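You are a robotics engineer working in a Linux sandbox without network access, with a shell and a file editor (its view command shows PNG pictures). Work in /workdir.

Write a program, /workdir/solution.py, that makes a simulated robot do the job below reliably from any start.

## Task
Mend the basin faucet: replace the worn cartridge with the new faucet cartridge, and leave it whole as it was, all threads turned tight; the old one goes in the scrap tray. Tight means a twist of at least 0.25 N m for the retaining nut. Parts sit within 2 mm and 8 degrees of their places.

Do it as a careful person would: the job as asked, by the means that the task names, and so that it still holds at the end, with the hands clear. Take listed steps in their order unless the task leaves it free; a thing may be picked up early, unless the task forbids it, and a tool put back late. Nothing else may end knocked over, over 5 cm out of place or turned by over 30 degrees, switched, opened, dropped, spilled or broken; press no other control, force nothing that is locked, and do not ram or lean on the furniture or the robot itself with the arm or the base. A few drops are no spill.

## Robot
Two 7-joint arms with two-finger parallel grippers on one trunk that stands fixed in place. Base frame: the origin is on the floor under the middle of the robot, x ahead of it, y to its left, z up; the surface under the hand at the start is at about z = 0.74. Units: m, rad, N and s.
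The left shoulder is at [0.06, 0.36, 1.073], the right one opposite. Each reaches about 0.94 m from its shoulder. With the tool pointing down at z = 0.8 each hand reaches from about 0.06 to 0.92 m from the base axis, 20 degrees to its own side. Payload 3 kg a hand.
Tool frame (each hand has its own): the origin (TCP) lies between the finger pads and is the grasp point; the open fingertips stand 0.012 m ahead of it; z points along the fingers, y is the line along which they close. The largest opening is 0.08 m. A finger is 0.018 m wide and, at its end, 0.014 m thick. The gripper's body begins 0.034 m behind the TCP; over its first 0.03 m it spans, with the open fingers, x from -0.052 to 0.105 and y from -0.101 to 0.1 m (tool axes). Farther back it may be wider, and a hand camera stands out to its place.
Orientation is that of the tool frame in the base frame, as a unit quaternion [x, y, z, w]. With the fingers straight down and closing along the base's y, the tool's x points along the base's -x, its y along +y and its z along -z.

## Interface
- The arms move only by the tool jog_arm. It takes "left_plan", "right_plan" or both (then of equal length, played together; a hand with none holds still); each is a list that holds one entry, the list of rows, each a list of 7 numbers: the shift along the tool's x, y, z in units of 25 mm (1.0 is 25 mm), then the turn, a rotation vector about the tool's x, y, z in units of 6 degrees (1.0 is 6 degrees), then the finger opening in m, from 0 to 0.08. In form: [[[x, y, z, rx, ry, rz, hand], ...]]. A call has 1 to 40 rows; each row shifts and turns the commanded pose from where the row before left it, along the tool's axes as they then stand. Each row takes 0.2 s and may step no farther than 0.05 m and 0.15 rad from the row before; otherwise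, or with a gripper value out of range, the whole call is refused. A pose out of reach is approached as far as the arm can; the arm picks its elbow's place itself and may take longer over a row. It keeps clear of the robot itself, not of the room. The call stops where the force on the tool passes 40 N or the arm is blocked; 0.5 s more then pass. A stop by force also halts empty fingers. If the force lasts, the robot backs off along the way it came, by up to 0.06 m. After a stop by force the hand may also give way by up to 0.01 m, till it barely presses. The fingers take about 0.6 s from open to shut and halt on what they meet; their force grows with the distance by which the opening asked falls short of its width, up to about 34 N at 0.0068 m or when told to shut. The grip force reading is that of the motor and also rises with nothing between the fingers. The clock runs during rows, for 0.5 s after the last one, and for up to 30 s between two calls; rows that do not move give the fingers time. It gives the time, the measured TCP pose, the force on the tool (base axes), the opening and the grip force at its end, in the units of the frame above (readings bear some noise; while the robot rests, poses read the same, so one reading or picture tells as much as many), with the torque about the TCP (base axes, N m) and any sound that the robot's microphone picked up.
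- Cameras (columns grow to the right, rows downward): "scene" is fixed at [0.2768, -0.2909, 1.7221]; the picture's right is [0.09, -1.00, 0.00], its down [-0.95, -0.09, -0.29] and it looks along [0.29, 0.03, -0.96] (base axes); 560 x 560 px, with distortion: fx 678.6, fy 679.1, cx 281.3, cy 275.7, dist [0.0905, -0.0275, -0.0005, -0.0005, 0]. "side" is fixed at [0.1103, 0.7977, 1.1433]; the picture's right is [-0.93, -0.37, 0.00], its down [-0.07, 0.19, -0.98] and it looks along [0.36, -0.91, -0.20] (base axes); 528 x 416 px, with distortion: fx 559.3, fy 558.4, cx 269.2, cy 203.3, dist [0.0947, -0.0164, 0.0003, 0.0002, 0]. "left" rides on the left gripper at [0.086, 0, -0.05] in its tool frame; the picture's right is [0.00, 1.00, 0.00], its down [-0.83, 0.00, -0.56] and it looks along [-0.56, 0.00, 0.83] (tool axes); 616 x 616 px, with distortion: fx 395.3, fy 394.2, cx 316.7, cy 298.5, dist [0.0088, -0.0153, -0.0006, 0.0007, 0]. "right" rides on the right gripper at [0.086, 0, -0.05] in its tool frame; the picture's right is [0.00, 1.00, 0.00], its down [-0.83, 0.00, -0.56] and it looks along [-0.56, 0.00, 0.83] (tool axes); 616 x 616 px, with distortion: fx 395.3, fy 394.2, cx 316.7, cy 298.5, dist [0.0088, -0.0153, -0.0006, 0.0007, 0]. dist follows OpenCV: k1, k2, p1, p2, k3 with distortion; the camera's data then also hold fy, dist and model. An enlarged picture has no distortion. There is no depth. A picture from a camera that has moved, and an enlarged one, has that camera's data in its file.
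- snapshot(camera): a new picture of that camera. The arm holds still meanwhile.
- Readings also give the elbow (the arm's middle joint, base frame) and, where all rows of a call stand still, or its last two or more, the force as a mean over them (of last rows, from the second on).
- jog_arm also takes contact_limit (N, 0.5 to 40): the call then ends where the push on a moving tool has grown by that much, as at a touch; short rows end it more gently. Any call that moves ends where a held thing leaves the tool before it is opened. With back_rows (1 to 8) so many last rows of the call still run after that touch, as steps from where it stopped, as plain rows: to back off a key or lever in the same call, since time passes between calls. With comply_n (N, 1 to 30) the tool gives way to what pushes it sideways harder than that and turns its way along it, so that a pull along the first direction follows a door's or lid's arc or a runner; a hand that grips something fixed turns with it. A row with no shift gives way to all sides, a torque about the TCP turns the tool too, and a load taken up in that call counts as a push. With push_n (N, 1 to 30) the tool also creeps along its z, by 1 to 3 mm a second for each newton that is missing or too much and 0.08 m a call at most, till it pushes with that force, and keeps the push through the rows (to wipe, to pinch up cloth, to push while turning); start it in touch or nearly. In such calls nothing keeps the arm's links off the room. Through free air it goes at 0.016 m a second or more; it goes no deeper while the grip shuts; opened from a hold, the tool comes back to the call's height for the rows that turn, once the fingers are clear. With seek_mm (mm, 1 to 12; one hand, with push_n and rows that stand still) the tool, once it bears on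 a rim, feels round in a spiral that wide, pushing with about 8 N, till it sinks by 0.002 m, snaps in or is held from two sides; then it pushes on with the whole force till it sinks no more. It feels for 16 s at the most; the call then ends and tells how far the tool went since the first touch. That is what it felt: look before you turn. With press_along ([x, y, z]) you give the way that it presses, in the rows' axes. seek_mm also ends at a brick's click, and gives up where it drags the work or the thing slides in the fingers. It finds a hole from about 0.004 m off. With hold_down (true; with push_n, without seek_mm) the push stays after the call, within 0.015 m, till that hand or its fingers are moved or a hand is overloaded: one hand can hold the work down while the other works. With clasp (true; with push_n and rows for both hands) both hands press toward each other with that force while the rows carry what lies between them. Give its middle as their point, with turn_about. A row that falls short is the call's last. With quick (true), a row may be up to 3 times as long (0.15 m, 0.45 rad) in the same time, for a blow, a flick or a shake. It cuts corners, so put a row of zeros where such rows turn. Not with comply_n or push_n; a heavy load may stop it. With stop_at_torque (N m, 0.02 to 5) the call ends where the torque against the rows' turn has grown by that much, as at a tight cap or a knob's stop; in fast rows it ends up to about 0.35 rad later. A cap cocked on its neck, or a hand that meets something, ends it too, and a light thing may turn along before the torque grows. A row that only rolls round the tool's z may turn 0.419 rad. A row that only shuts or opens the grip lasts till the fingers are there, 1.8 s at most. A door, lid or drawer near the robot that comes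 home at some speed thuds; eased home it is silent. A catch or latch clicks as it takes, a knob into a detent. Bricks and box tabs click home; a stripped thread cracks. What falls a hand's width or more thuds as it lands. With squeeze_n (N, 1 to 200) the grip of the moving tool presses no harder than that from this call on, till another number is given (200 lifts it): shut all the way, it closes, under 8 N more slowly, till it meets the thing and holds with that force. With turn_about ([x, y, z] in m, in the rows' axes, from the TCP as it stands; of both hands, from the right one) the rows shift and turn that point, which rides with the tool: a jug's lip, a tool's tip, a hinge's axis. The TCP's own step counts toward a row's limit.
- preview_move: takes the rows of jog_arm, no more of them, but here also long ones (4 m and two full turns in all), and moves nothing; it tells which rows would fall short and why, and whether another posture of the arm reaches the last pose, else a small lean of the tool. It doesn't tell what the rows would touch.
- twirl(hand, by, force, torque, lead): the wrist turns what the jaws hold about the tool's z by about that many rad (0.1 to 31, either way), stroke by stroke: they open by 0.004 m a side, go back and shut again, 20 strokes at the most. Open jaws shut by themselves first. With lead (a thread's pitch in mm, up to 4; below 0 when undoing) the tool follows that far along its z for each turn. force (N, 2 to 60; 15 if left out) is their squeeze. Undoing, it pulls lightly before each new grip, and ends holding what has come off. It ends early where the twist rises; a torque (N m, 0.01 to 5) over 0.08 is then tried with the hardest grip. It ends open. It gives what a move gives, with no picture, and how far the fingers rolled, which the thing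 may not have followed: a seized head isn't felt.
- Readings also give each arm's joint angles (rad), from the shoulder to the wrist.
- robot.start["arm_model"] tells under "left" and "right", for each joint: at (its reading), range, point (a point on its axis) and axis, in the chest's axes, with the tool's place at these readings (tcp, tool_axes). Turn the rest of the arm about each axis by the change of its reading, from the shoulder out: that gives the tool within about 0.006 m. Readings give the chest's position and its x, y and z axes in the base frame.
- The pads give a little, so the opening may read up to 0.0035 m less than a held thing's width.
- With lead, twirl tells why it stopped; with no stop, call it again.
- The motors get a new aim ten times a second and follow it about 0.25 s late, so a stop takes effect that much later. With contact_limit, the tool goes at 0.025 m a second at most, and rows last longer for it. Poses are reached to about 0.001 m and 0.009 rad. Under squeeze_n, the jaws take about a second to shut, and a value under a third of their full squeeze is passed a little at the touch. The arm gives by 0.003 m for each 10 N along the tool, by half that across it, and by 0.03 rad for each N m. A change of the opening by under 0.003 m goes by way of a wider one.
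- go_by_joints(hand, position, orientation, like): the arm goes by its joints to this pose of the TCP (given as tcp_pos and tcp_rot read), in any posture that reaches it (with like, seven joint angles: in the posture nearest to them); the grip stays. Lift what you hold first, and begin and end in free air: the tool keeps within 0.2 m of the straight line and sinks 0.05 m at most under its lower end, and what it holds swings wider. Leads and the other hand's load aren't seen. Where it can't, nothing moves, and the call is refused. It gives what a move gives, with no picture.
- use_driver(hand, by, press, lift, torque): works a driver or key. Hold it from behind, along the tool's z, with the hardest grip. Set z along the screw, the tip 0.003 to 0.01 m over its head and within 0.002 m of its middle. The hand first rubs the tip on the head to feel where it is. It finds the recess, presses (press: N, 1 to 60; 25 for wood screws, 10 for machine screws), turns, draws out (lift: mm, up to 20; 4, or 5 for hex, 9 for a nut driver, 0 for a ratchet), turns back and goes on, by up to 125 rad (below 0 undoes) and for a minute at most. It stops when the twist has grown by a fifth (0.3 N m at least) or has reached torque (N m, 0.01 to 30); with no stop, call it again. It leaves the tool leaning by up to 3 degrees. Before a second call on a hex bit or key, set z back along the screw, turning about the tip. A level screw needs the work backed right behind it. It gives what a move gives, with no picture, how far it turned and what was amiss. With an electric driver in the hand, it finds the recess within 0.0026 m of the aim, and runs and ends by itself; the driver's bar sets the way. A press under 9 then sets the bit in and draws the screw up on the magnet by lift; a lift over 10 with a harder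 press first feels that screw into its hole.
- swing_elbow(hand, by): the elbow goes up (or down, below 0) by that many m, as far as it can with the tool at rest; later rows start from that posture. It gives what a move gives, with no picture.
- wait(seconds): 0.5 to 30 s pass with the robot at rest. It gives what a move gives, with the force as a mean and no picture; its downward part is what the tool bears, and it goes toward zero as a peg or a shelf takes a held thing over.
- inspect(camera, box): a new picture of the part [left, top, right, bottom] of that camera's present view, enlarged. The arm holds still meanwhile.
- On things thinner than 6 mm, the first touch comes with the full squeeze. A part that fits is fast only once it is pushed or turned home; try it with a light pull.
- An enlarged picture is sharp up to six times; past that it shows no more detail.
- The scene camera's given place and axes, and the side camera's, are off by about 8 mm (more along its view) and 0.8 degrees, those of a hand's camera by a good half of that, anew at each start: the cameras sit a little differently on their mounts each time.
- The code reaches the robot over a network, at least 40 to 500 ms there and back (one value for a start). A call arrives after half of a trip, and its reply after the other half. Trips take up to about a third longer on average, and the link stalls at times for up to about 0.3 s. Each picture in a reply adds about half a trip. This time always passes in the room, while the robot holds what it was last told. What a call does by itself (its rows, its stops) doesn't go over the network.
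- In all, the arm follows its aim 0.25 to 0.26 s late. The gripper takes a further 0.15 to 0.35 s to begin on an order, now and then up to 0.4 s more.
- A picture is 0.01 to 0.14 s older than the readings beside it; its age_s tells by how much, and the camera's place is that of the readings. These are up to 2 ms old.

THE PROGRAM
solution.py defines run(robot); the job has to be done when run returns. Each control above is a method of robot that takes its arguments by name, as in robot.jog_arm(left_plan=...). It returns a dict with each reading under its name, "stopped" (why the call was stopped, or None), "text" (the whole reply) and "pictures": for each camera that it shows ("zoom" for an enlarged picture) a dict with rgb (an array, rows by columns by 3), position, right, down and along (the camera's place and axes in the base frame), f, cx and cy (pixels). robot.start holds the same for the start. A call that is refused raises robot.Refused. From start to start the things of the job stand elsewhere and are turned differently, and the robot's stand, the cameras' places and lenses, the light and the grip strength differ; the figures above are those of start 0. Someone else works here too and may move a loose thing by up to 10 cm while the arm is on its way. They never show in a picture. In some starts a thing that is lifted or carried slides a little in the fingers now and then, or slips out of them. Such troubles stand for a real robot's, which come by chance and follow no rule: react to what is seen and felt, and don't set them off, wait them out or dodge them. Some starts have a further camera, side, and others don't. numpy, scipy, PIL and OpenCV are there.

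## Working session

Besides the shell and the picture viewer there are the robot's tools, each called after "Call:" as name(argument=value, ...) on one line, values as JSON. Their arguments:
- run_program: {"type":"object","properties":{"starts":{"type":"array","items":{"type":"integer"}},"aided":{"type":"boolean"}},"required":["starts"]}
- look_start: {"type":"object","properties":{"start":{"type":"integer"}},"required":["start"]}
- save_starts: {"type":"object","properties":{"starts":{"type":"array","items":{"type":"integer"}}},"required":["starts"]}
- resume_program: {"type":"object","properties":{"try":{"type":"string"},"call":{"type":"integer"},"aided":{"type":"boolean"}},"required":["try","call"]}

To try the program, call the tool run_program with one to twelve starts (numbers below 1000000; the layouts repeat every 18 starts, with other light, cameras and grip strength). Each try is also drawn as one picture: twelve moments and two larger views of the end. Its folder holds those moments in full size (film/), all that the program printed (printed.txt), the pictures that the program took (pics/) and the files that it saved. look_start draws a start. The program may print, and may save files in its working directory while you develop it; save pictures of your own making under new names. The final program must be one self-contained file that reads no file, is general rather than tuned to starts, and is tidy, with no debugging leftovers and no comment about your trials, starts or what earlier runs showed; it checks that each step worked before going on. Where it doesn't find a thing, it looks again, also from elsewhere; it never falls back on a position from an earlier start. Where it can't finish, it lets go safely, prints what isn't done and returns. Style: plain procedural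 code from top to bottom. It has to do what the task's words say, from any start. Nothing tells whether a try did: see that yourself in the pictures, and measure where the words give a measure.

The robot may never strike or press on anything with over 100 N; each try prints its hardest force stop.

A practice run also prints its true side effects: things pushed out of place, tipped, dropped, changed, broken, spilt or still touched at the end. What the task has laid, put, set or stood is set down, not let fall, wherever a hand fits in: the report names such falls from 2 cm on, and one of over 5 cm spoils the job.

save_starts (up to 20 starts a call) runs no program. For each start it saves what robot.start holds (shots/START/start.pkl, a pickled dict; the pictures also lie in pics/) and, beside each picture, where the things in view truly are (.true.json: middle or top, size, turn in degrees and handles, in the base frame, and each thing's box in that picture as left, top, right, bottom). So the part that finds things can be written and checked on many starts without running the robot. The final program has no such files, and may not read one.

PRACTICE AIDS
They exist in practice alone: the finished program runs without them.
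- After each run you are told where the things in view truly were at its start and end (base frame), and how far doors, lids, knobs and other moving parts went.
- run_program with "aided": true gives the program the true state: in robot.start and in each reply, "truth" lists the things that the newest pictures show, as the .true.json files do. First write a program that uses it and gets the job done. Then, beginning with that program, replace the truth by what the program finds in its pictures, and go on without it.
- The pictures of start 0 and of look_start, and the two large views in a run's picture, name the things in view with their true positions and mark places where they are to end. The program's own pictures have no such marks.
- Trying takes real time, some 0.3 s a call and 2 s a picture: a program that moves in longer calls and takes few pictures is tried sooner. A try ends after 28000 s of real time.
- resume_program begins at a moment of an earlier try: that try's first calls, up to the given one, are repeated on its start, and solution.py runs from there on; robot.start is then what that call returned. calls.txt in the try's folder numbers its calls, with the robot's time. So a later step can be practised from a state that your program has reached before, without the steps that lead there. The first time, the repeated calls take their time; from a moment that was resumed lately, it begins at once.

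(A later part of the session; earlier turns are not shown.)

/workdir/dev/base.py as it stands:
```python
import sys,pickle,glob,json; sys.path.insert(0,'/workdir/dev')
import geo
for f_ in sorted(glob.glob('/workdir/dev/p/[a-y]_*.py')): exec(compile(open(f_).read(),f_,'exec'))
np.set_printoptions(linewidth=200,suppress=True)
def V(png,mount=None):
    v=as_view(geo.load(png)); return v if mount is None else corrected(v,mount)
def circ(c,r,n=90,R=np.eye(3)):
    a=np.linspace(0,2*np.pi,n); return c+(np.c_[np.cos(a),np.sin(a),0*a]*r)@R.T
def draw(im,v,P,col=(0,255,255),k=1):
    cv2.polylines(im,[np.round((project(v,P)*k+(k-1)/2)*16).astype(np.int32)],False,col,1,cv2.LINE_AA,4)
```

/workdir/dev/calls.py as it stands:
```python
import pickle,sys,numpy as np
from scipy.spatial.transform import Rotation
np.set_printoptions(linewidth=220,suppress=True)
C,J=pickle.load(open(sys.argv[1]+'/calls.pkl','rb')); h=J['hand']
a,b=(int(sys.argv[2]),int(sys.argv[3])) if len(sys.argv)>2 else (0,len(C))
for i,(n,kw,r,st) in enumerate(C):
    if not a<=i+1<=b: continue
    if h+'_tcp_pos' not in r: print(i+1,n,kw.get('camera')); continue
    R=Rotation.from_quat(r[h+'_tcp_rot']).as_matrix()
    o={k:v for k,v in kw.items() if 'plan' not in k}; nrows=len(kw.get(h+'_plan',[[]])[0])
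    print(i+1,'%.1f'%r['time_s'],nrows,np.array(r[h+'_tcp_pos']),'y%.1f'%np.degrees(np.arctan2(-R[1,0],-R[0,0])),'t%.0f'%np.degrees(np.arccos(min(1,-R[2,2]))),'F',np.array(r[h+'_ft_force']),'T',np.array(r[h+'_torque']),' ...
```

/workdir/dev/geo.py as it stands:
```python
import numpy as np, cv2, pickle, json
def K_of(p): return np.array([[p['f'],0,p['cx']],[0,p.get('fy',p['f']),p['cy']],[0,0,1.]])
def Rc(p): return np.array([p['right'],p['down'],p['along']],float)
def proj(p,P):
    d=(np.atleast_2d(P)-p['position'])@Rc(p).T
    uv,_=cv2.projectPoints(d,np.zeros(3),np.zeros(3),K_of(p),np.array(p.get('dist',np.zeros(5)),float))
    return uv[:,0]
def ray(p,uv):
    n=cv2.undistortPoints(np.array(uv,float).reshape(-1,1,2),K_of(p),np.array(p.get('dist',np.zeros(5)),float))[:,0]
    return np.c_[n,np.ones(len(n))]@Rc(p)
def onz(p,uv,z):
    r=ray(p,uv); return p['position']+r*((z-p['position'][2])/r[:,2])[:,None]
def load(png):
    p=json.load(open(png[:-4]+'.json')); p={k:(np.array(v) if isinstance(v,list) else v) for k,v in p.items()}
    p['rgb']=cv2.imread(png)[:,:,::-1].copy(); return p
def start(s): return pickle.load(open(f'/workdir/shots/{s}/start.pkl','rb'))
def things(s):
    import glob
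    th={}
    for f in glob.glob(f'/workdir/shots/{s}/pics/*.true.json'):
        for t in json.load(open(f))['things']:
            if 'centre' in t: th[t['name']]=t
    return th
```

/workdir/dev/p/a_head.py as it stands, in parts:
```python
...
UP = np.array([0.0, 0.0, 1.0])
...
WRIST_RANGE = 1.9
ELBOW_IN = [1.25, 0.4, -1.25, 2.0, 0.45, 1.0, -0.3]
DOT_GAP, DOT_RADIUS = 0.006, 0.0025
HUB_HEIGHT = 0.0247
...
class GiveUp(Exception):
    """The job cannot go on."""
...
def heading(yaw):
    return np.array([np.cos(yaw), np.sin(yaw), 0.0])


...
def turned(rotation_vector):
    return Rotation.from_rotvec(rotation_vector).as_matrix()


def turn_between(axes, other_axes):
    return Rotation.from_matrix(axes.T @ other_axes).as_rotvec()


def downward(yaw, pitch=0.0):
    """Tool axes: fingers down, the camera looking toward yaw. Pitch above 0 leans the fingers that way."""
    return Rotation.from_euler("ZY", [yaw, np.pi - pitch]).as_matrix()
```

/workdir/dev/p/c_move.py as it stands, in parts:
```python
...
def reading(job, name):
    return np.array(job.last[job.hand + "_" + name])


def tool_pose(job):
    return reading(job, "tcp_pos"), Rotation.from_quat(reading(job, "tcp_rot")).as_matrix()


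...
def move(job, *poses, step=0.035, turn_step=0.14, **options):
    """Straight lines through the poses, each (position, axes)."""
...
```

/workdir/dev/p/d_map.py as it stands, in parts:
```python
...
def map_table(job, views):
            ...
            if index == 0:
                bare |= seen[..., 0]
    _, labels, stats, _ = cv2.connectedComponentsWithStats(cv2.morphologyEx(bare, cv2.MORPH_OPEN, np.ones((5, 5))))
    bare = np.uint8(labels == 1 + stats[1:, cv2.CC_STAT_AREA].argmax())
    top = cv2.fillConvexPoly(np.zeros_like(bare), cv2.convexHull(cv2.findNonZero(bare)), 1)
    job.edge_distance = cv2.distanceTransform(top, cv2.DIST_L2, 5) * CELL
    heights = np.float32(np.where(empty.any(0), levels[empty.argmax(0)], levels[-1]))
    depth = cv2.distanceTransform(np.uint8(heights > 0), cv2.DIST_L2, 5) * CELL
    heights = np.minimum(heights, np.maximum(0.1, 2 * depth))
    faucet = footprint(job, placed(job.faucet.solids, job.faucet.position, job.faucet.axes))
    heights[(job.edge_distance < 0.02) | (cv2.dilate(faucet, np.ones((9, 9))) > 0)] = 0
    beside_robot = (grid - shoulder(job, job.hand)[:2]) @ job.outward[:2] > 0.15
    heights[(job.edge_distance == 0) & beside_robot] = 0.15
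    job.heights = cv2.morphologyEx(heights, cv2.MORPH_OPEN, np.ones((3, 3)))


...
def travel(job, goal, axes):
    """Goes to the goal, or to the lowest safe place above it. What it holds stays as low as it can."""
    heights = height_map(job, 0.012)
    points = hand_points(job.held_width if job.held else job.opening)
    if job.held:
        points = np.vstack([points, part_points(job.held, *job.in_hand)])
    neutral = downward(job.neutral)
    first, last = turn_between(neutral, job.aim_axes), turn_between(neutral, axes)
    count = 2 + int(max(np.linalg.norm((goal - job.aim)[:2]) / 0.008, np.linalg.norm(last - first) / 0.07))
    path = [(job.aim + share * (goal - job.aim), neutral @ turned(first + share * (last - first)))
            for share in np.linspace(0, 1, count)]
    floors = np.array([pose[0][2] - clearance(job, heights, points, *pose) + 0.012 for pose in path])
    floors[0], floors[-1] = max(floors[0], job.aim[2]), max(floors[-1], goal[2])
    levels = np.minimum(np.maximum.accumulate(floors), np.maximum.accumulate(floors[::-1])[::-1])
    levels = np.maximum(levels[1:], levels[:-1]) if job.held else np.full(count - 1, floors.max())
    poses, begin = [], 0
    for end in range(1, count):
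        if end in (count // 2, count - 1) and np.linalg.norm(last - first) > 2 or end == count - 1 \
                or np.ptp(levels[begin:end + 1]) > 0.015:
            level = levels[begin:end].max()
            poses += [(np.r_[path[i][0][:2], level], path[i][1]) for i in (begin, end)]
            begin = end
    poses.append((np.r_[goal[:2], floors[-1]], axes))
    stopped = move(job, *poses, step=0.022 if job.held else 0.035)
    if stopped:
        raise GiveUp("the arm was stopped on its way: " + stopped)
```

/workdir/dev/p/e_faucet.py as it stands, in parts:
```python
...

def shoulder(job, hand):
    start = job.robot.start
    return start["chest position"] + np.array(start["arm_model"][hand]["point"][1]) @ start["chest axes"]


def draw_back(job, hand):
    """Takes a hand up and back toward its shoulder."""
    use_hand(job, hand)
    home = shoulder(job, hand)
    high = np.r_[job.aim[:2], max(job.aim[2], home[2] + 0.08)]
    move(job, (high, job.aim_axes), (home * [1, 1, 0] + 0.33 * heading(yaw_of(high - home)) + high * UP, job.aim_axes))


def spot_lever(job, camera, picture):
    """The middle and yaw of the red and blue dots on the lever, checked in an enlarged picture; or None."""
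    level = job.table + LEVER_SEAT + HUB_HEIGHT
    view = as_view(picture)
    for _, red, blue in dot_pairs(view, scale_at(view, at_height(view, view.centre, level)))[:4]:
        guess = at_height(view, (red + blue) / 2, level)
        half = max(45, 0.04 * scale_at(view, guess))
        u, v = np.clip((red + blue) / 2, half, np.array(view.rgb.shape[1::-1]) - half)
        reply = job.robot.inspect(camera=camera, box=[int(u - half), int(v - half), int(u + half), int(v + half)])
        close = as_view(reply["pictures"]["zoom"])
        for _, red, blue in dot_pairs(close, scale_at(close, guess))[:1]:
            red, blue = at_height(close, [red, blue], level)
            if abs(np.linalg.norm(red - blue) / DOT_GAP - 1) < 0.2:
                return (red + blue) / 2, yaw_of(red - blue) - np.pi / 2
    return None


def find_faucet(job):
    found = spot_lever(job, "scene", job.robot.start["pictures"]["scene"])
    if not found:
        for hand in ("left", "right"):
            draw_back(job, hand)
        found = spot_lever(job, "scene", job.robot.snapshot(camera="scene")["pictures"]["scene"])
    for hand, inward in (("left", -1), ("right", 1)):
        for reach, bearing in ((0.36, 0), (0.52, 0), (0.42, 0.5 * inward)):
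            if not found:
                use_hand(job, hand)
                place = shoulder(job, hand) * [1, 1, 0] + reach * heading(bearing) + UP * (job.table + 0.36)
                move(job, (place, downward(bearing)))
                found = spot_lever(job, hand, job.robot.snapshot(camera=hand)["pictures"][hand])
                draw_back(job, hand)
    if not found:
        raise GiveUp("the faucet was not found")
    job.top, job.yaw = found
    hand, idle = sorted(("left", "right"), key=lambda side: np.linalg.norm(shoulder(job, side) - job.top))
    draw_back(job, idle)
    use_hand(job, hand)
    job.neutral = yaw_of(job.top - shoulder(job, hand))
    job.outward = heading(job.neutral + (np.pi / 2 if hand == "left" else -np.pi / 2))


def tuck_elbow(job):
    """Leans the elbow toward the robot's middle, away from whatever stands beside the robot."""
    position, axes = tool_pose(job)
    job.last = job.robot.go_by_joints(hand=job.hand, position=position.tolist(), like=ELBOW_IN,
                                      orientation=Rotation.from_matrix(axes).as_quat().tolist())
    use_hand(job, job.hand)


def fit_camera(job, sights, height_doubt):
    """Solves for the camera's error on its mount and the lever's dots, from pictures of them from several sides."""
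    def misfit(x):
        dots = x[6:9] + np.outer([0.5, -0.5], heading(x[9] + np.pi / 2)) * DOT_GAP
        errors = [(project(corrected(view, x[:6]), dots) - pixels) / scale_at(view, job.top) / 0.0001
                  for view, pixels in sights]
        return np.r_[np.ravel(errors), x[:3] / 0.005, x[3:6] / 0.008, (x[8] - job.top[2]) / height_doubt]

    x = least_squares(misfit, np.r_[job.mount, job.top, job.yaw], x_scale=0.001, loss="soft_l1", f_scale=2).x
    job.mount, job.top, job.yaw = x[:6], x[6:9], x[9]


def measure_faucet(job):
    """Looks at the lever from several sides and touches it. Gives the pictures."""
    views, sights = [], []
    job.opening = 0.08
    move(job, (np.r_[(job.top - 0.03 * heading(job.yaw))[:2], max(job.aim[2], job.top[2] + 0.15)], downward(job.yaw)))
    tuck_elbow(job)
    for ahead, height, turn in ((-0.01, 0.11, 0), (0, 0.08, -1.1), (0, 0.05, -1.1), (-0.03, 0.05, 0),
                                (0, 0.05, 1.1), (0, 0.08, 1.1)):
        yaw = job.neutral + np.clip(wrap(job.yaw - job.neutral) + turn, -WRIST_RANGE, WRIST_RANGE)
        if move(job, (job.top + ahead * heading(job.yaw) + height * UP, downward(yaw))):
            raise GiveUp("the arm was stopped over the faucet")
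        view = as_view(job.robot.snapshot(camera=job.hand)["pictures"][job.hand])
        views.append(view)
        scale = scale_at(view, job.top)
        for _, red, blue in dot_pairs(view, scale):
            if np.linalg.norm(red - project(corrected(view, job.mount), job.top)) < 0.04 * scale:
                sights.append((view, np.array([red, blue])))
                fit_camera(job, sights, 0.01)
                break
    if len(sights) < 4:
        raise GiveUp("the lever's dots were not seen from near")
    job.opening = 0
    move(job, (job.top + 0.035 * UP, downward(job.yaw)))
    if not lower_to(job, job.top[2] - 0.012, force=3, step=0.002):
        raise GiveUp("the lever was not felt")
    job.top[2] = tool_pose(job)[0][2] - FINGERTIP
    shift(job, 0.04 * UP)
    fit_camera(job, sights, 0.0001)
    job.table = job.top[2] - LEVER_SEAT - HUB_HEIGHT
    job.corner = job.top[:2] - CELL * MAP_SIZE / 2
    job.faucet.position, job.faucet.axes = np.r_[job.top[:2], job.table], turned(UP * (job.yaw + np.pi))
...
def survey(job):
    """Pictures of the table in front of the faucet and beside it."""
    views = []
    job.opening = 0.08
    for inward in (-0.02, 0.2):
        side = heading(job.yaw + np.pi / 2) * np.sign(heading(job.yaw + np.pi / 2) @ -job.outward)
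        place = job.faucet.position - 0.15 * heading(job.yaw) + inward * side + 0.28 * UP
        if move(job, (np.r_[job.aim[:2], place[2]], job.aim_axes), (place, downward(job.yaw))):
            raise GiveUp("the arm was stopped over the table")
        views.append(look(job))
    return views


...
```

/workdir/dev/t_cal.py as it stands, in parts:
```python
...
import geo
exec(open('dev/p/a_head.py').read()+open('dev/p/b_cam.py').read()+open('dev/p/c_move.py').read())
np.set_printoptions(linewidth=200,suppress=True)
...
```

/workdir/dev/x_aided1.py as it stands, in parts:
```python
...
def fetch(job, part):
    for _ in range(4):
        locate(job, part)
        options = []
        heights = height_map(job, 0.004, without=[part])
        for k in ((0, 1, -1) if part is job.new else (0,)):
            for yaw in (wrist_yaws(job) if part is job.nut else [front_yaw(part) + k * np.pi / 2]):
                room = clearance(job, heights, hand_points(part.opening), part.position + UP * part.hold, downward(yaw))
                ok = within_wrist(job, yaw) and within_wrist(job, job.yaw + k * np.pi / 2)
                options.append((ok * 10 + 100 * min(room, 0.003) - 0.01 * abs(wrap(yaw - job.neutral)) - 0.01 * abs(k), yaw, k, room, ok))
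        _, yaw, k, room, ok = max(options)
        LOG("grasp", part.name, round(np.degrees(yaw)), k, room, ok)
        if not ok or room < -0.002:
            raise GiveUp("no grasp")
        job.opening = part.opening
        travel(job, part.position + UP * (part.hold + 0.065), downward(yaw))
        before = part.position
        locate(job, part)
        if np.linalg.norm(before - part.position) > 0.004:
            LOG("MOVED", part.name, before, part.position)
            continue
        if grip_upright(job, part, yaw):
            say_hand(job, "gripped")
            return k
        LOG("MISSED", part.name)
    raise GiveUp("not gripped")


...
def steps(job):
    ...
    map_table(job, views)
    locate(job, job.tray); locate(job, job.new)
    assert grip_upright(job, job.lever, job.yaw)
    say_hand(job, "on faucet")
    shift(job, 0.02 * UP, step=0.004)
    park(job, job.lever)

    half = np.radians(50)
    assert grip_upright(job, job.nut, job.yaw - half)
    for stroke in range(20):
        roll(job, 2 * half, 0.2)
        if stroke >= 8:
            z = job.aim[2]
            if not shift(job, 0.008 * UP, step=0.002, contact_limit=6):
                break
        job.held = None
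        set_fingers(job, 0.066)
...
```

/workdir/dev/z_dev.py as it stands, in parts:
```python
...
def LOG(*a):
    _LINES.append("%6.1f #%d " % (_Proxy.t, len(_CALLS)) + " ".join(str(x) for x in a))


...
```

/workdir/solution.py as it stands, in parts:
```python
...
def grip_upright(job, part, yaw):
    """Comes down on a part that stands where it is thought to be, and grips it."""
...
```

```bash
cd /workdir; cut -c1-200 runs/012_start2/log.txt; for s in 6 7; do echo == $s; grep -v "^.\{12,14\}  " runs/012_start$s/log.txt | grep -v " stroke " | cut -c1-200; done
```

```text
  34.7 #19 top [ 0.6402 -0.32    0.8885] -0.09 [ 0.0019  0.0003  0.0008 -0.0048  0.0005 -0.0021]
  38.4 #20 ENDED GiveUp('the arm was stopped over the table') [('run', 825), ('steps', 743), ('survey', 543)]
  42.4 #23 Traceback (most recent call last):
  File "solution.py", line 825, in run
    steps(job)
    ~~~~~^^^^^
  File "solution.py", line 743, in steps
    views += survey(job)
             ~~~~~~^^^^^
  File "solution.py", line 543, in survey
    raise GiveUp("the arm was stopped over the table")
<run_path>.GiveUp: the arm was stopped over the table

During handling of the above exception, another exception occurred:

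Traceback (most recent call last):
  File "solution.py", line 877, in run
    _run(_Proxy(robot))
    ~~~~^^^^^^^^^^^^^^^
  File "solution.py", line 833, in run
    survey(job)
    ~~~~~~^^^^^
  File "solution.py", line 543, in survey
    raise GiveUp("the arm was stopped over the table")
<run_path>.GiveUp: the arm was stopped over the table

  42.4 #23 END
== 6
  28.9 #19 top [ 0.5401 -0.3198  0.8887] -0.08 [ 0.0004 -0.0004 -0.011   0.0088  0.0021 -0.0043]
  31.7 #20 ENDED GiveUp('the arm was stopped over the table') [('run', 825), ('steps', 743), ('survey', 543)]
  36.0 #23 Traceback (most recent call last):
  File "solution.py", line 825, in run
    steps(job)
    ~~~~~^^^^^
  File "solution.py", line 743, in steps
    views += survey(job)
             ~~~~~~^^^^^
  File "solution.py", line 543, in survey
    raise GiveUp("the arm was stopped over the table")
<run_path>.GiveUp: the arm was stopped over the table

During handling of the above exception, another exception occurred:

Traceback (most recent call last):
  File "solution.py", line 877, in run
    _run(_Proxy(robot))
    ~~~~^^^^^^^^^^^^^^^
  File "solution.py", line 833, in run
    survey(job)
    ~~~~~~^^^^^
  File "solution.py", line 543, in survey
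    raise GiveUp("the arm was stopped over the table")
<run_path>.GiveUp: the arm was stopped over the table

  36.0 #23 END
== 7
  30.0 #19 top [ 0.7398 -0.3204  0.8886] -0.22 [-0.0046 -0.001  -0.0025 -0.0045 -0.0035  0.0039]
  47.7 #31 HAND on faucet lever off [-0.2  0.4 -0.4] yaw 0.2 tilt 0
  49.7 #32 TEXT ['heard: pop']
  49.7 #32 park lever [0.064 0.104 0.   ] 74
  61.4 #35 HAND parking lever off [-0.6  0.3  0.6] yaw 0.1 tilt 0
 160.8 #88 strokes 11
 163.0 #90 HAND off nut off [ 0.1  0.2 -0.9] yaw -73.9 tilt 0
 163.0 #90 park nut [0.144 0.081 0.   ] 44
 172.2 #92 HAND parking nut off [ 0.3 -0.1  0.1] yaw -74.4 tilt 0
 189.7 #105 HAND off worn cartridge off [ 0.5 -0.4 -0. ] yaw 0.2 tilt 0
 194.4 #108 HAND tray worn cartridge off [-0.6 -0.5  0.1] yaw 0.7 tilt 0
 194.4 #109 tray moved [0. 0. 0.]
 201.1 #114 grasp new cartridge -36 1 -0.0028998694186646023 True
 201.1 #114 ENDED GiveUp('no grasp') [('run', 825), ('steps', 782), ('fetch', 696)]
 208.7 #120 END
```

```bash
cd /workdir; python3 dev/calls.py runs/012_start2 3 23 j | grep -v snap | cut -c1-290; python3 dev/calls.py runs/012_start6 18 20 j;  python3 dev/calls.py runs/012_start7 19 40 j | grep -v snap | awk '{print}' | sed 's/F \[.*\] w/w/' | cut -c1-150; grep -o "stopped in[^\"]*" runs/012_start2/calls.txt | head -3
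```

```text
3 7.3 8 [ 0.5911 -0.3183  1.0958] y-0.0 t0 F [0.9 0.5 0.2] T [-0.01 -0.01  0.01] w 0.0801 E [ 0.12 -0.35  1.39] [-0.08 -0.06  0.15  2.08  0.01  1.13  0.07]  
4 10.4 0 [ 0.5911 -0.3182  1.0961] y-0.1 t0 F [-0.5  0.2 -0.7] T [-0.01  0.04 -0.01] w 0.0801 E [ 0.13 -0.39  1.39] [ 1.22 -0.14 -1.09  2.08 -0.14  1.13  0.19] {'hand': 'right', 'position': [0.5911, -0.3183, 1.0958], 'like': [1.25, 0.4, -1.25, 2.0, 0.45, 1.0, -0.3], 'orientation': [0.0, 1.
5 12.2 5 [ 0.6102 -0.3182  0.9981] y0.3 t0 F [-0.3  0.3  0.8] T [-0.05  0.03  0.01] w 0.0801 E [ 0.17 -0.3   1.38] [ 1.13  0.2  -1.08  2.14  0.22  0.92 -0.09]  
7 15.5 10 [ 0.6402 -0.3216  0.9686] y-62.9 t0 F [-0.4 -0.3 -0.3] T [ 0.01  0.02 -0.01] w 0.0801 E [ 0.2  -0.23  1.34] [ 1.13  0.49 -1.15  2.04  0.55  0.97  0.79]  
9 17.6 4 [ 0.6401 -0.3194  0.9382] y-62.8 t0 F [-0.5  0.   0.5] T [ 0.02  0.   -0.01] w 0.0801 E [ 0.22 -0.22  1.33] [ 1.08  0.53 -1.08  2.05  0.6   0.92  0.76]  
11 20.9 10 [ 0.6097 -0.3199  0.9389] y0.3 t0 F [ 0.8  0.  -0.2] T [0.02 0.02 0.  ] w 0.0801 E [ 0.19 -0.27  1.36] [ 1.02  0.33 -0.97  2.18  0.38  0.81 -0.2 ]  
13 24.1 10 [ 0.64   -0.3192  0.9391] y63.2 t0 F [0.6 0.1 0.3] T [-0.01  0.    0.  ] w 0.0801 E [ 0.22 -0.28  1.35] [ 0.77  0.35 -0.73  2.07  0.32  0.83 -1.25]  
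15 26.4 4 [ 0.6397 -0.3191  0.9681] y63.2 t0 F [ 0.  -0.4 -0.3] T [ 0.   -0.02  0.03] w 0.0801 E [ 0.2  -0.29  1.36] [ 0.79  0.3  -0.75  2.06  0.26  0.89 -1.21]  
17 29.6 10 [ 0.64   -0.32    0.9237] y-0.1 t0 F [-0.7 -0.3  0.5] T [-0.03 -0.03  0.  ] w 0.0 E [ 0.22 -0.25  1.33] [ 0.92  0.46 -0.9   2.07  0.48  0.84 -0.26]  
18 33.1 24 [ 0.6401 -0.3197  0.9005] y0.0 t0 F [-0.2 -1.   0.1] T [ 0.05 -0.04  0.01] w 0.0 E [ 0.23 -0.24  1.33] [ 0.89  0.5  -0.85  2.07  0.52  0.8  -0.28] {'contact_limit': 3} stopped in row 13 (right hand): the force on the tool changed by as mu
19 34.7 4 [ 0.6402 -0.3194  0.9409] y0.0 t0 F [-0.2  0.3 -0.1] T [-0.02  0.02  0.04] w 0.0 E [ 0.22 -0.26  1.34] [ 0.94  0.42 -0.91  2.06  0.44  0.87 -0.23]  
20 38.4 12 [ 0.5334 -0.3316  1.0187] y0.1 t1 F [0.2 0.3 0.1] T [-0.04 -0.01 -0.02] w 0.08 E [ 0.1  -0.43  1.39] [ 1.04 -0.27 -0.96  2.38 -0.28  0.93  0.27]  stopped in row 11 (right hand): the arm was blocked (forearm on someth
22 40.4 4 [ 0.5334 -0.3321  0.9901] y0.1 t1 F [-0.1 -0.4  1.1] T [0.01 0.   0.  ] w 0.08 E [ 0.11 -0.41  1.39] [ 1.06 -0.2  -1.    2.42 -0.24  0.84  0.23]  
23 42.4 8 [ 0.5275 -0.3331  1.0201] y0.0 t1 F [-0.2  0.6  0.7] T [-0.01 -0.03 -0.02] w 0.08 E [ 0.1  -0.43  1.39] [ 1.01 -0.29 -0.93  2.4  -0.3   0.94  0.28]  stopped in row 7 (right hand): the arm was blocked (forearm on somethi
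18 27.4 24 [ 0.5416 -0.3202  0.9007] y0.2 t0 F [-0.6 -0.3 -0.1] T [-0.01 -0.02 -0.03] w 0.0 E [ 0.17 -0.33  1.38] [ 0.59  0.11 -0.5   2.46  0.09  0.59  0.02] {'contact_limit': 3} stopped in row 8 (right hand): the force on the tool changed by as muc
19 28.9 4 [ 0.5418 -0.3202  0.9405] y0.2 t0 F [ 0.5 -0.4  0.3] T [-0.06  0.   -0.01] w 0.0 E [ 0.15 -0.35  1.39] [ 0.59  0.01 -0.5   2.44  0.    0.69  0.08]  
20 31.7 12 [ 0.4343 -0.3307  1.0189] y0.1 t0 F [-0.3  0.2 -0.2] T [-0.03  0.   -0.03] w 0.0802 E [ 0.   -0.43  1.39] [ 0.51 -0.51 -0.43  2.68 -0.26  0.95  0.28]  stopped in row 11 (right hand): the arm was blocked; the commanded pos
19 30.0 4 [ 0.74   -0.3194  0.9405] y-0.2 t0 w 0.0 E [ 0.29 -0.24  1.27] [ 0.73  0.72 -0.83  1.62  0.6   1.07 -0.28]  
20 33.0 12 [ 0.59   -0.3391  1.0193] y-0.1 t0 w 0.0798 E [ 0.14 -0.35  1.39] [ 1.26  0.02 -1.23  2.2   0.02  0.94  0.03]  
22 35.7 10 [ 0.5907 -0.1175  1.0198] y-0.2 t0 w 0.0798 E [ 0.15 -0.25  1.36] [ 1.37  0.28 -1.    2.    0.28  1.01  0.24]  
26 42.3 17 [ 0.7383 -0.32    0.9123] y-0.2 t0 w 0.0656 E [ 0.3  -0.23  1.26] [ 0.71  0.76 -0.8   1.64  0.61  1.02 -0.29]  
27 43.1 1 [ 0.7383 -0.3194  0.9075] y-0.2 t0 w 0.0656 E [ 0.3  -0.23  1.26] [ 0.71  0.76 -0.8   1.64  0.62  1.01 -0.29]  
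28 43.8 1 [ 0.74   -0.3199  0.9078] y-0.1 t0 w 0.0656 E [ 0.3  -0.24  1.26] [ 0.7   0.77 -0.8   1.63  0.62  1.02 -0.29]  
29 45.9 7 [ 0.7407 -0.3203  0.8768] y-0.2 t0 w 0.0656 E [ 0.3  -0.24  1.25] [ 0.68  0.81 -0.76  1.63  0.64  0.97 -0.3 ] {'contact_limit': 5} 
30 47.7 1 [ 0.7408 -0.3202  0.8769] y-0.3 t0 w 0.0415 E [ 0.3  -0.23  1.25] [ 0.68  0.81 -0.76  1.64  0.65  0.96 -0.3 ]  
32 49.7 6 [ 0.7417 -0.3204  0.8964] y-0.3 t0 w 0.0415 E [ 0.3  -0.23  1.26] [ 0.7   0.79 -0.8   1.63  0.64  1.   -0.3 ]  
33 60.4 40 [ 0.6737 -0.4233  0.7742] y73.7 t0 w 0.0415 E [ 0.33 -0.29  1.25] [ 0.39  0.76 -0.49  1.9   0.58  0.63 -1.76]  
34 61.4 2 [ 0.6748 -0.4228  0.7639] y73.7 t0 w 0.0415 E [ 0.33 -0.3   1.24] [ 0.37  0.78 -0.48  1.88  0.59  0.62 -1.76]  
36 62.8 3 [ 0.675  -0.4228  0.7632] y73.7 t0 w 0.0415 E [ 0.33 -0.3   1.24] [ 0.37  0.78 -0.48  1.88  0.59  0.62 -1.76]  
37 64.5 7 [ 0.6749 -0.4225  0.7527] y73.7 t0 w 0.0415 E [ 0.33 -0.29  1.24] [ 0.36  0.81 -0.46  1.88  0.6   0.6  -1.77] {'contact_limit': 4.0} stopped
38 66.0 1 [ 0.674  -0.4227  0.7528] y73.7 t0 w 0.0666 E [ 0.33 -0.3   1.24] [ 0.36  0.8  -0.46  1.88  0.6   0.6  -1.77]  
39 67.5 5 [ 0.6743 -0.4223  0.7927] y73.7 t0 w 0.0666 E [ 0.32 -0.3   1.26] [ 0.39  0.72 -0.5   1.92  0.55  0.65 -1.74]  
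40 74.3 31 [ 0.7386 -0.3207  0.8754] y-49.8 t0 w 0.0765 E [ 0.3  -0.21  1.23] [ 0.76  0.87 -0.87  1.64  0.76  1.01  0.51]  
```

```bash
cd /workdir; cat > dev/t_ik.py <<'E'
exec(open('dev/base.py').read())
def arm(model,q):
    R,t=np.eye(3),np.zeros(3); pts=[];ax=[]
    for p,a,d in zip(np.array(model['point']),np.array(model['axis']),q-model['at']):
        p,a=R@p+t,R@a; pts.append(p); ax.append(a); S=turned(a*d); R,t=S@R,S@(t-p)+p
    tcp=R@model['tcp']+t; pts,ax=np.array(pts),np.array(ax)
    return pts[3],np.vstack([np.cross(ax,tcp-pts).T,ax.T]),tcp
for run,s in (('010_start2',2),('012_start7',7),('012_start2',2)):
    C,J=pickle.load(open(f'runs/{run}/calls.pkl','rb')); h=J['hand']; model=geo.start(s)['arm_model'][h]; last=geo.start(s); errs=[]
    for i,(n,kw,r,st) in enumerate(C):
        if h+'_tcp_pos' not in r: continue
        if h+'_plan' in kw and not r['stopped']:
            q=np.array(last[h+'_joint angles']); axes=Rotation.from_quat(last[h+'_tcp_rot']).as_matrix()
            for row in np.array(kw[h+'_plan'][0]):
                d=np.r_[axes@row[:3]*.025,axes@row[3:6]*np.radians(6)]; axes=axes@turned(row[3:6]*np.radians(6))
                q=q+np.linalg.pinv(arm(model,q)[1])@d
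            e=arm(model,q)[0]; mv=r[h+'_elbow'][1]-last[h+'_elbow'][1]
            if abs(mv)>0.015: errs.append((i+1,round(mv*1000),round((e[1]-r[h+'_elbow'][1])*1000)))
        last=r
    print(run,errs)
E
python3 dev/t_ik.py
```

```text
010_start2 [(21, 25, 1), (25, -38, -1), (32, -54, 5), (39, 51, -5), (46, -48, 3), (48, 49, -1), (50, -46, 0), (52, 50, -6), (54, -41, -2), (56, 45, -3), (58, -40, -4), (60, 45, -5), (62, -42, 1), (64, 43, 3), (66, -39, -3), (68, 48, -4), (70, -42, 0), (72, 49, -3), (74, -43, 0), (76, 40, 1), (78, -44, 1), (81, 46, -4), (83, -41, 0), (86, 44, -1), (88, -42, 0), (94, 40, 1), (95, 44, 3), (97, 18, 0)]
012_start7 [(5, 22, 0), (7, 27, 5), (11, -26, 2), (13, -30, 2), (17, 27, 4), (20, -112, 16), (22, 105, -3), (33, -61, 0), (40, 88, 1), (45, -44, 3), (47, 43, 4), (49, -43, 1), (51, 46, 1), (53, -47, 2), (55, 48, 2), (57, -46, 3), (59, 52, -2), (61, -50, 3), (63, 45, 3), (65, -46, 2), (67, 49, -2), (69, -44, 0), (71, 42, 3), (73, -45, 1), (75, 44, 1), (77, -44, 0), (80, 42, 2), (82, -46, 2), (85, 46, 2), (87, -49, 2), (97, 40, 1), (107, 39, -2), (116, -62, -1), (117, -85, 0), (119, 100, -8)]
012_start2 [(5, 95, 0), (7, 67, -1), (11, -44, -4), (13, -16, 1), (17, 40, -3), (19, -15, 3), (22, 17, -1)]
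```

```bash
cd /workdir; python3 - <<'E'
s=open('dev/p/a_head.py').read()
s=s.replace("ELBOW_IN = [1.25, 0.4, -1.25, 2.0, 0.45, 1.0, -0.3]\n","ELBOW_ROOM = 0.035\n")
open('dev/p/a_head.py','w').write(s)
s=open('dev/p/e_faucet.py').read()
a=s.index('def tuck_elbow'); b=s.index('def fit_camera')
s=s[:a]+s[b:]
s=s.replace("    tuck_elbow(job)\n","")
a=s.index('def shoulder'); b=s.index('def draw_back')
s=s[:a]+s[b:]
s=s.replace('''    move(job, (np.r_[(job.top - 0.03 * heading(job.yaw))[:2], max(job.aim[2], job.top[2] + 0.15)], downward(job.yaw)))''',
'''    over = job.top - 0.02 * heading(job.yaw)
    fly(job, (np.r_[over[:2], max(job.aim[2], over[2] + 0.15)], downward(job.yaw)))''')
s=s.replace('''        if move(job, (job.top + ahead * heading(job.yaw) + height * UP, downward(yaw))):
            raise GiveUp("the arm was stopped over the faucet")
''','''        fly(job, (job.top + ahead * heading(job.yaw) + height * UP, downward(yaw)))
''')
s=s.replace('''    move(job, (job.top + 0.035 * UP, downward(job.yaw)))''','''    fly(job, (job.top + 0.035 * UP, downward(job.yaw)))''')
s=s.replace('''        if move(job, (np.r_[job.aim[:2], place[2]], job.aim_axes), (place, downward(job.yaw))):
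            raise GiveUp("the arm was stopped over the table")
''','''        fly(job, (np.r_[job.aim[:2], place[2]], job.aim_axes), (place, downward(job.yaw)))
''')
s=s.replace("move(job, (place, downward(bearing)))","fly(job, (place, downward(bearing)))")
s=s.replace("    move(job, (high, job.aim_axes), (home","    fly(job, (high, job.aim_axes), (home")
open('dev/p/e_faucet.py','w').write(s)
s=open('dev/p/d_map.py').read()
s=s.replace("np.maximum(0.1, 2 * depth)","np.maximum(0.088, 2 * depth)")
s=s.replace('''    stopped = move(job, *poses, step=0.022 if job.held else 0.035)
    if stopped:
        raise GiveUp("the arm was stopped on its way: " + stopped)
''','''    fly(job, *poses, step=0.022 if job.held else 0.035)
''')
open('dev/p/d_map.py','w').write(s)
s=open('dev/p/c_move.py').read()
s+='''

def shoulder(job, hand):
    start = job.robot.start
    return start["chest position"] + np.array(start["arm_model"][hand]["point"][1]) @ start["chest axes"]


def arm_at(job, angles):
    """How far the elbow stands out beyond the shoulder at these joint angles, and the tool's Jacobian."""
    model = job.robot.start["arm_model"][job.hand]
    rotation, offset, points, axes = np.eye(3), np.zeros(3), [], []
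    for point, axis, change in zip(model["point"], model["axis"], angles - model["at"]):
        points.append(rotation @ point + offset)
        axes.append(rotation @ axis)
        turn = turned(axes[-1] * change)
        rotation, offset = turn @ rotation, turn @ (offset - points[-1]) + points[-1]
    levers = np.cross(axes, rotation @ model["tcp"] + offset - points)
    chest = np.array(job.robot.start["chest axes"])
    return (points[3][1] - points[0][1]) * np.sign(points[0][1]), np.hstack([levers @ chest, axes @ chest]).T


def elbow_swing(job, angles, poses):
    """How far the elbow will stand out at the most on the way through the poses."""
    start, start_axes, most = job.aim, job.aim_axes, arm_at(job, angles)[0]
    for end, end_axes in poses:
        change = np.r_[end - start, start_axes @ turn_between(start_axes, end_axes)]
        count = 1 + int(np.linalg.norm(change[:3]) / 0.025 + np.linalg.norm(change[3:]) / 0.25)
        for _ in range(count):
            angles = angles + np.linalg.pinv(arm_at(job, angles)[1], 0.01) @ change / count
        most = max(most, arm_at(job, angles)[0])
        start, start_axes = end, end_axes
    return most


def keep_elbow_in(job, poses):
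    """In free air: shifts the elbow so that on the coming way it keeps off what stands beside the robot."""
    now = reading(job, "joint angles")
    best = elbow_swing(job, now, poses), now
    if best[0] <= ELBOW_ROOM:
        return
    for side in (-1, 1):
        angles = now
        for _ in range(7):
            idle = np.linalg.svd(arm_at(job, angles)[1])[2][-1]
            angles = angles + 0.12 * side * np.sign(idle[0]) * idle
            swing = max(elbow_swing(job, angles, poses), ELBOW_ROOM - 0.012)
            if swing < best[0] - 0.002:
                best = swing, angles
    if best[1] is not now:
        job.last = job.robot.go_by_joints(hand=job.hand, position=job.aim.tolist(), like=best[1].tolist(),
                                          orientation=Rotation.from_matrix(job.aim_axes).as_quat().tolist())
        job.aim, job.aim_axes = tool_pose(job)


def fly(job, *poses, step=0.035):
    """A move through free air, which nothing should stop."""
    keep_elbow_in(job, [*poses, (poses[-1][0] - 0.04 * UP, poses[-1][1])])
    stopped = move(job, *poses, step=step)
    if stopped:
        raise GiveUp("the arm was stopped on its way: " + stopped)
'''
open('dev/p/c_move.py','w').write(s)
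s=open('dev/x_aided1.py').read()
s=s.replace("if not ok or room < -0.002:","if not ok:")
s=s.replace('''    assert grip_upright(job, job.nut, job.yaw - half)''','''    travel(job, job.nut.position + UP * 0.07, downward(job.yaw - half))
    keep_elbow_in(job, [(job.nut.position, downward(job.yaw + s * half)) for s in (-1, 1)])
    assert grip_upright(job, job.nut, job.yaw - half)''')
open('dev/x_aided1.py','w').write(s)
s=open('dev/z_dev.py').read()
s=s.replace('''            odd = [''','''            if name == "go_by_joints":
                LOG("JOINTS", np.array(job.last[job.hand + "_elbow"]).round(3), np.array(r[job.hand + "_elbow"]).round(3))
            if "right_elbow" in r and r["right_elbow"][1] < -0.405:
                LOG("ELBOW", r["right_elbow"])
            odd = [''')
open('dev/z_dev.py','w').write(s)
E
cat dev/p/[a-y]_*.py dev/x_aided1.py dev/z_dev.py > solution.py
```

```text
(no output)
```

Call:
run_program(starts=[2,6], aided=true)

```text
start 2: the program ran to its end; ended at 538 s after 294 calls; force stops 0; side effects: none; picture: runs/013_start2/film.png
truly, at the start (base frame, m): faucet cartridge middle [0.463, -0.182, 0.773], turned -138.0 degrees; retaining nut middle [0.64, -0.32, 0.839], turned -90.0 degrees; faucet lever middle [0.609, -0.32, 0.88], turned -90.0 degrees; worn cartridge middle [0.638, -0.32, 0.843], turned -90.0 degrees; scrap tray top [0.675, -0.13, 0.744], turned -87.0 degrees; number zero tile middle [0.525, 0.017, 0.789], turned -90.0 degrees; number three tile middle [0.525, 0.058, 0.789], turned -90.0 degrees; number nine tile middle [0.525, 0.099, 0.789], turned -90.0 degrees; number one tile middle [0.525, 0.14, 0.789], turned -90.0 degrees; oak number board middle [0.65, 0.14, 0.757], turned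 -90.0 degrees; number six tile middle [0.525, 0.181, 0.789], turned -90.0 degrees; scrap tray middle [0.675, -0.13, 0.757], turned -87.0 degrees; tile holder middle [0.525, 0.14, 0.754], turned -90.0 degrees; number zero tile middle [0.525, 0.222, 0.789], turned -90.0 degrees; measuring jug middle [0.22, -0.773, 1.02], turned 180.0 degrees
truly, at the end (base frame, m): faucet cartridge middle [0.639, -0.32, 0.843], turned -90.0 degrees; retaining nut middle [0.64, -0.32, 0.839], turned -77.0 degrees; faucet lever middle [0.609, -0.32, 0.88], turned -90.0 degrees; worn cartridge middle [0.672, -0.129, 0.777], turned -90.0 degrees; scrap tray top [0.675, -0.13, 0.744], turned -87.0 degrees; leaflet middle [0.876, -0.365, 0.873], turned -92.0 degrees; scrap tray middle [0.675, -0.13, 0.757], turned -87.0 degrees; number zero tile middle [0.525, 0.017, 0.789], turned -90.0 degrees; number six tile middle [0.525, 0.181, 0.789], turned -90.0 degrees; number zero tile middle [0.525, 0.222, 0.789], turned -90.0 degrees; number one tile middle [0.525, 0.14, 0.789], turned -90.0 degrees; number eight tile middle [0.525, 0.263, 0.789], turned -90.0 degrees; number nine tile middle [0.525, 0.099, 0.789], turned -90.0 degrees; number three tile middle [0.525, 0.058, 0.789], turned -90.0 degrees; tile holder middle [0.525, 0.14, 0.754], turned -90.0 degrees

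start 6: the program ran to its end; ended at 431 s after 222 calls; force stops 0; side effects: none; picture: runs/013_start6/film.png
truly, at the start (base frame, m): faucet cartridge middle [0.405, -0.22, 0.773], turned 171.0 degrees; retaining nut middle [0.54, -0.32, 0.839], turned -90.0 degrees; faucet lever middle [0.509, -0.32, 0.88], turned -90.0 degrees; worn cartridge middle [0.538, -0.32, 0.843], turned -90.0 degrees; scrap tray top [0.575, -0.13, 0.744], turned -87.0 degrees; number zero tile middle [0.425, 0.017, 0.789], turned -90.0 degrees; number three tile middle [0.425, 0.058, 0.789], turned -90.0 degrees; number nine tile middle [0.425, 0.099, 0.789], turned -90.0 degrees; number one tile middle [0.425, 0.14, 0.789], turned -90.0 degrees; oak number board middle [0.55, 0.14, 0.757], turned -90.0 degrees; number six tile middle [0.425, 0.181, 0.789], turned -90.0 degrees; scrap tray middle [0.575, -0.13, 0.757], turned -87.0 degrees; tile holder middle [0.425, 0.14, 0.754], turned -90.0 degrees; number zero tile middle [0.425, 0.222, 0.789], turned -90.0 degrees; measuring jug middle [0.12, -0.773, 1.02], turned 180.0 degrees
truly, at the end (base frame, m): faucet cartridge middle [0.539, -0.319, 0.843], turned -90.0 degrees; retaining nut middle [0.54, -0.32, 0.839], turned -91.0 degrees; faucet lever middle [0.509, -0.32, 0.88], turned -90.0 degrees; worn cartridge middle [0.573, -0.132, 0.777], turned -90.0 degrees; scrap tray top [0.575, -0.13, 0.744], turned -87.0 degrees; leaflet middle [0.781, -0.284, 0.873], turned -94.0 degrees; scrap tray middle [0.575, -0.13, 0.757], turned -87.0 degrees; number six tile middle [0.425, 0.181, 0.789], turned -90.0 degrees; number one tile middle [0.425, 0.14, 0.789], turned -90.0 degrees; number zero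 tile middle [0.425, 0.222, 0.789], turned -90.0 degrees; number nine tile middle [0.425, 0.099, 0.789], turned -90.0 degrees; number eight tile middle [0.425, 0.263, 0.789], turned -90.0 degrees; number zero tile middle [0.425, 0.017, 0.789], turned -90.0 degrees; number three tile middle [0.425, 0.058, 0.789], turned -90.0 degrees; tile holder middle [0.425, 0.14, 0.754], turned -90.0 degrees
```

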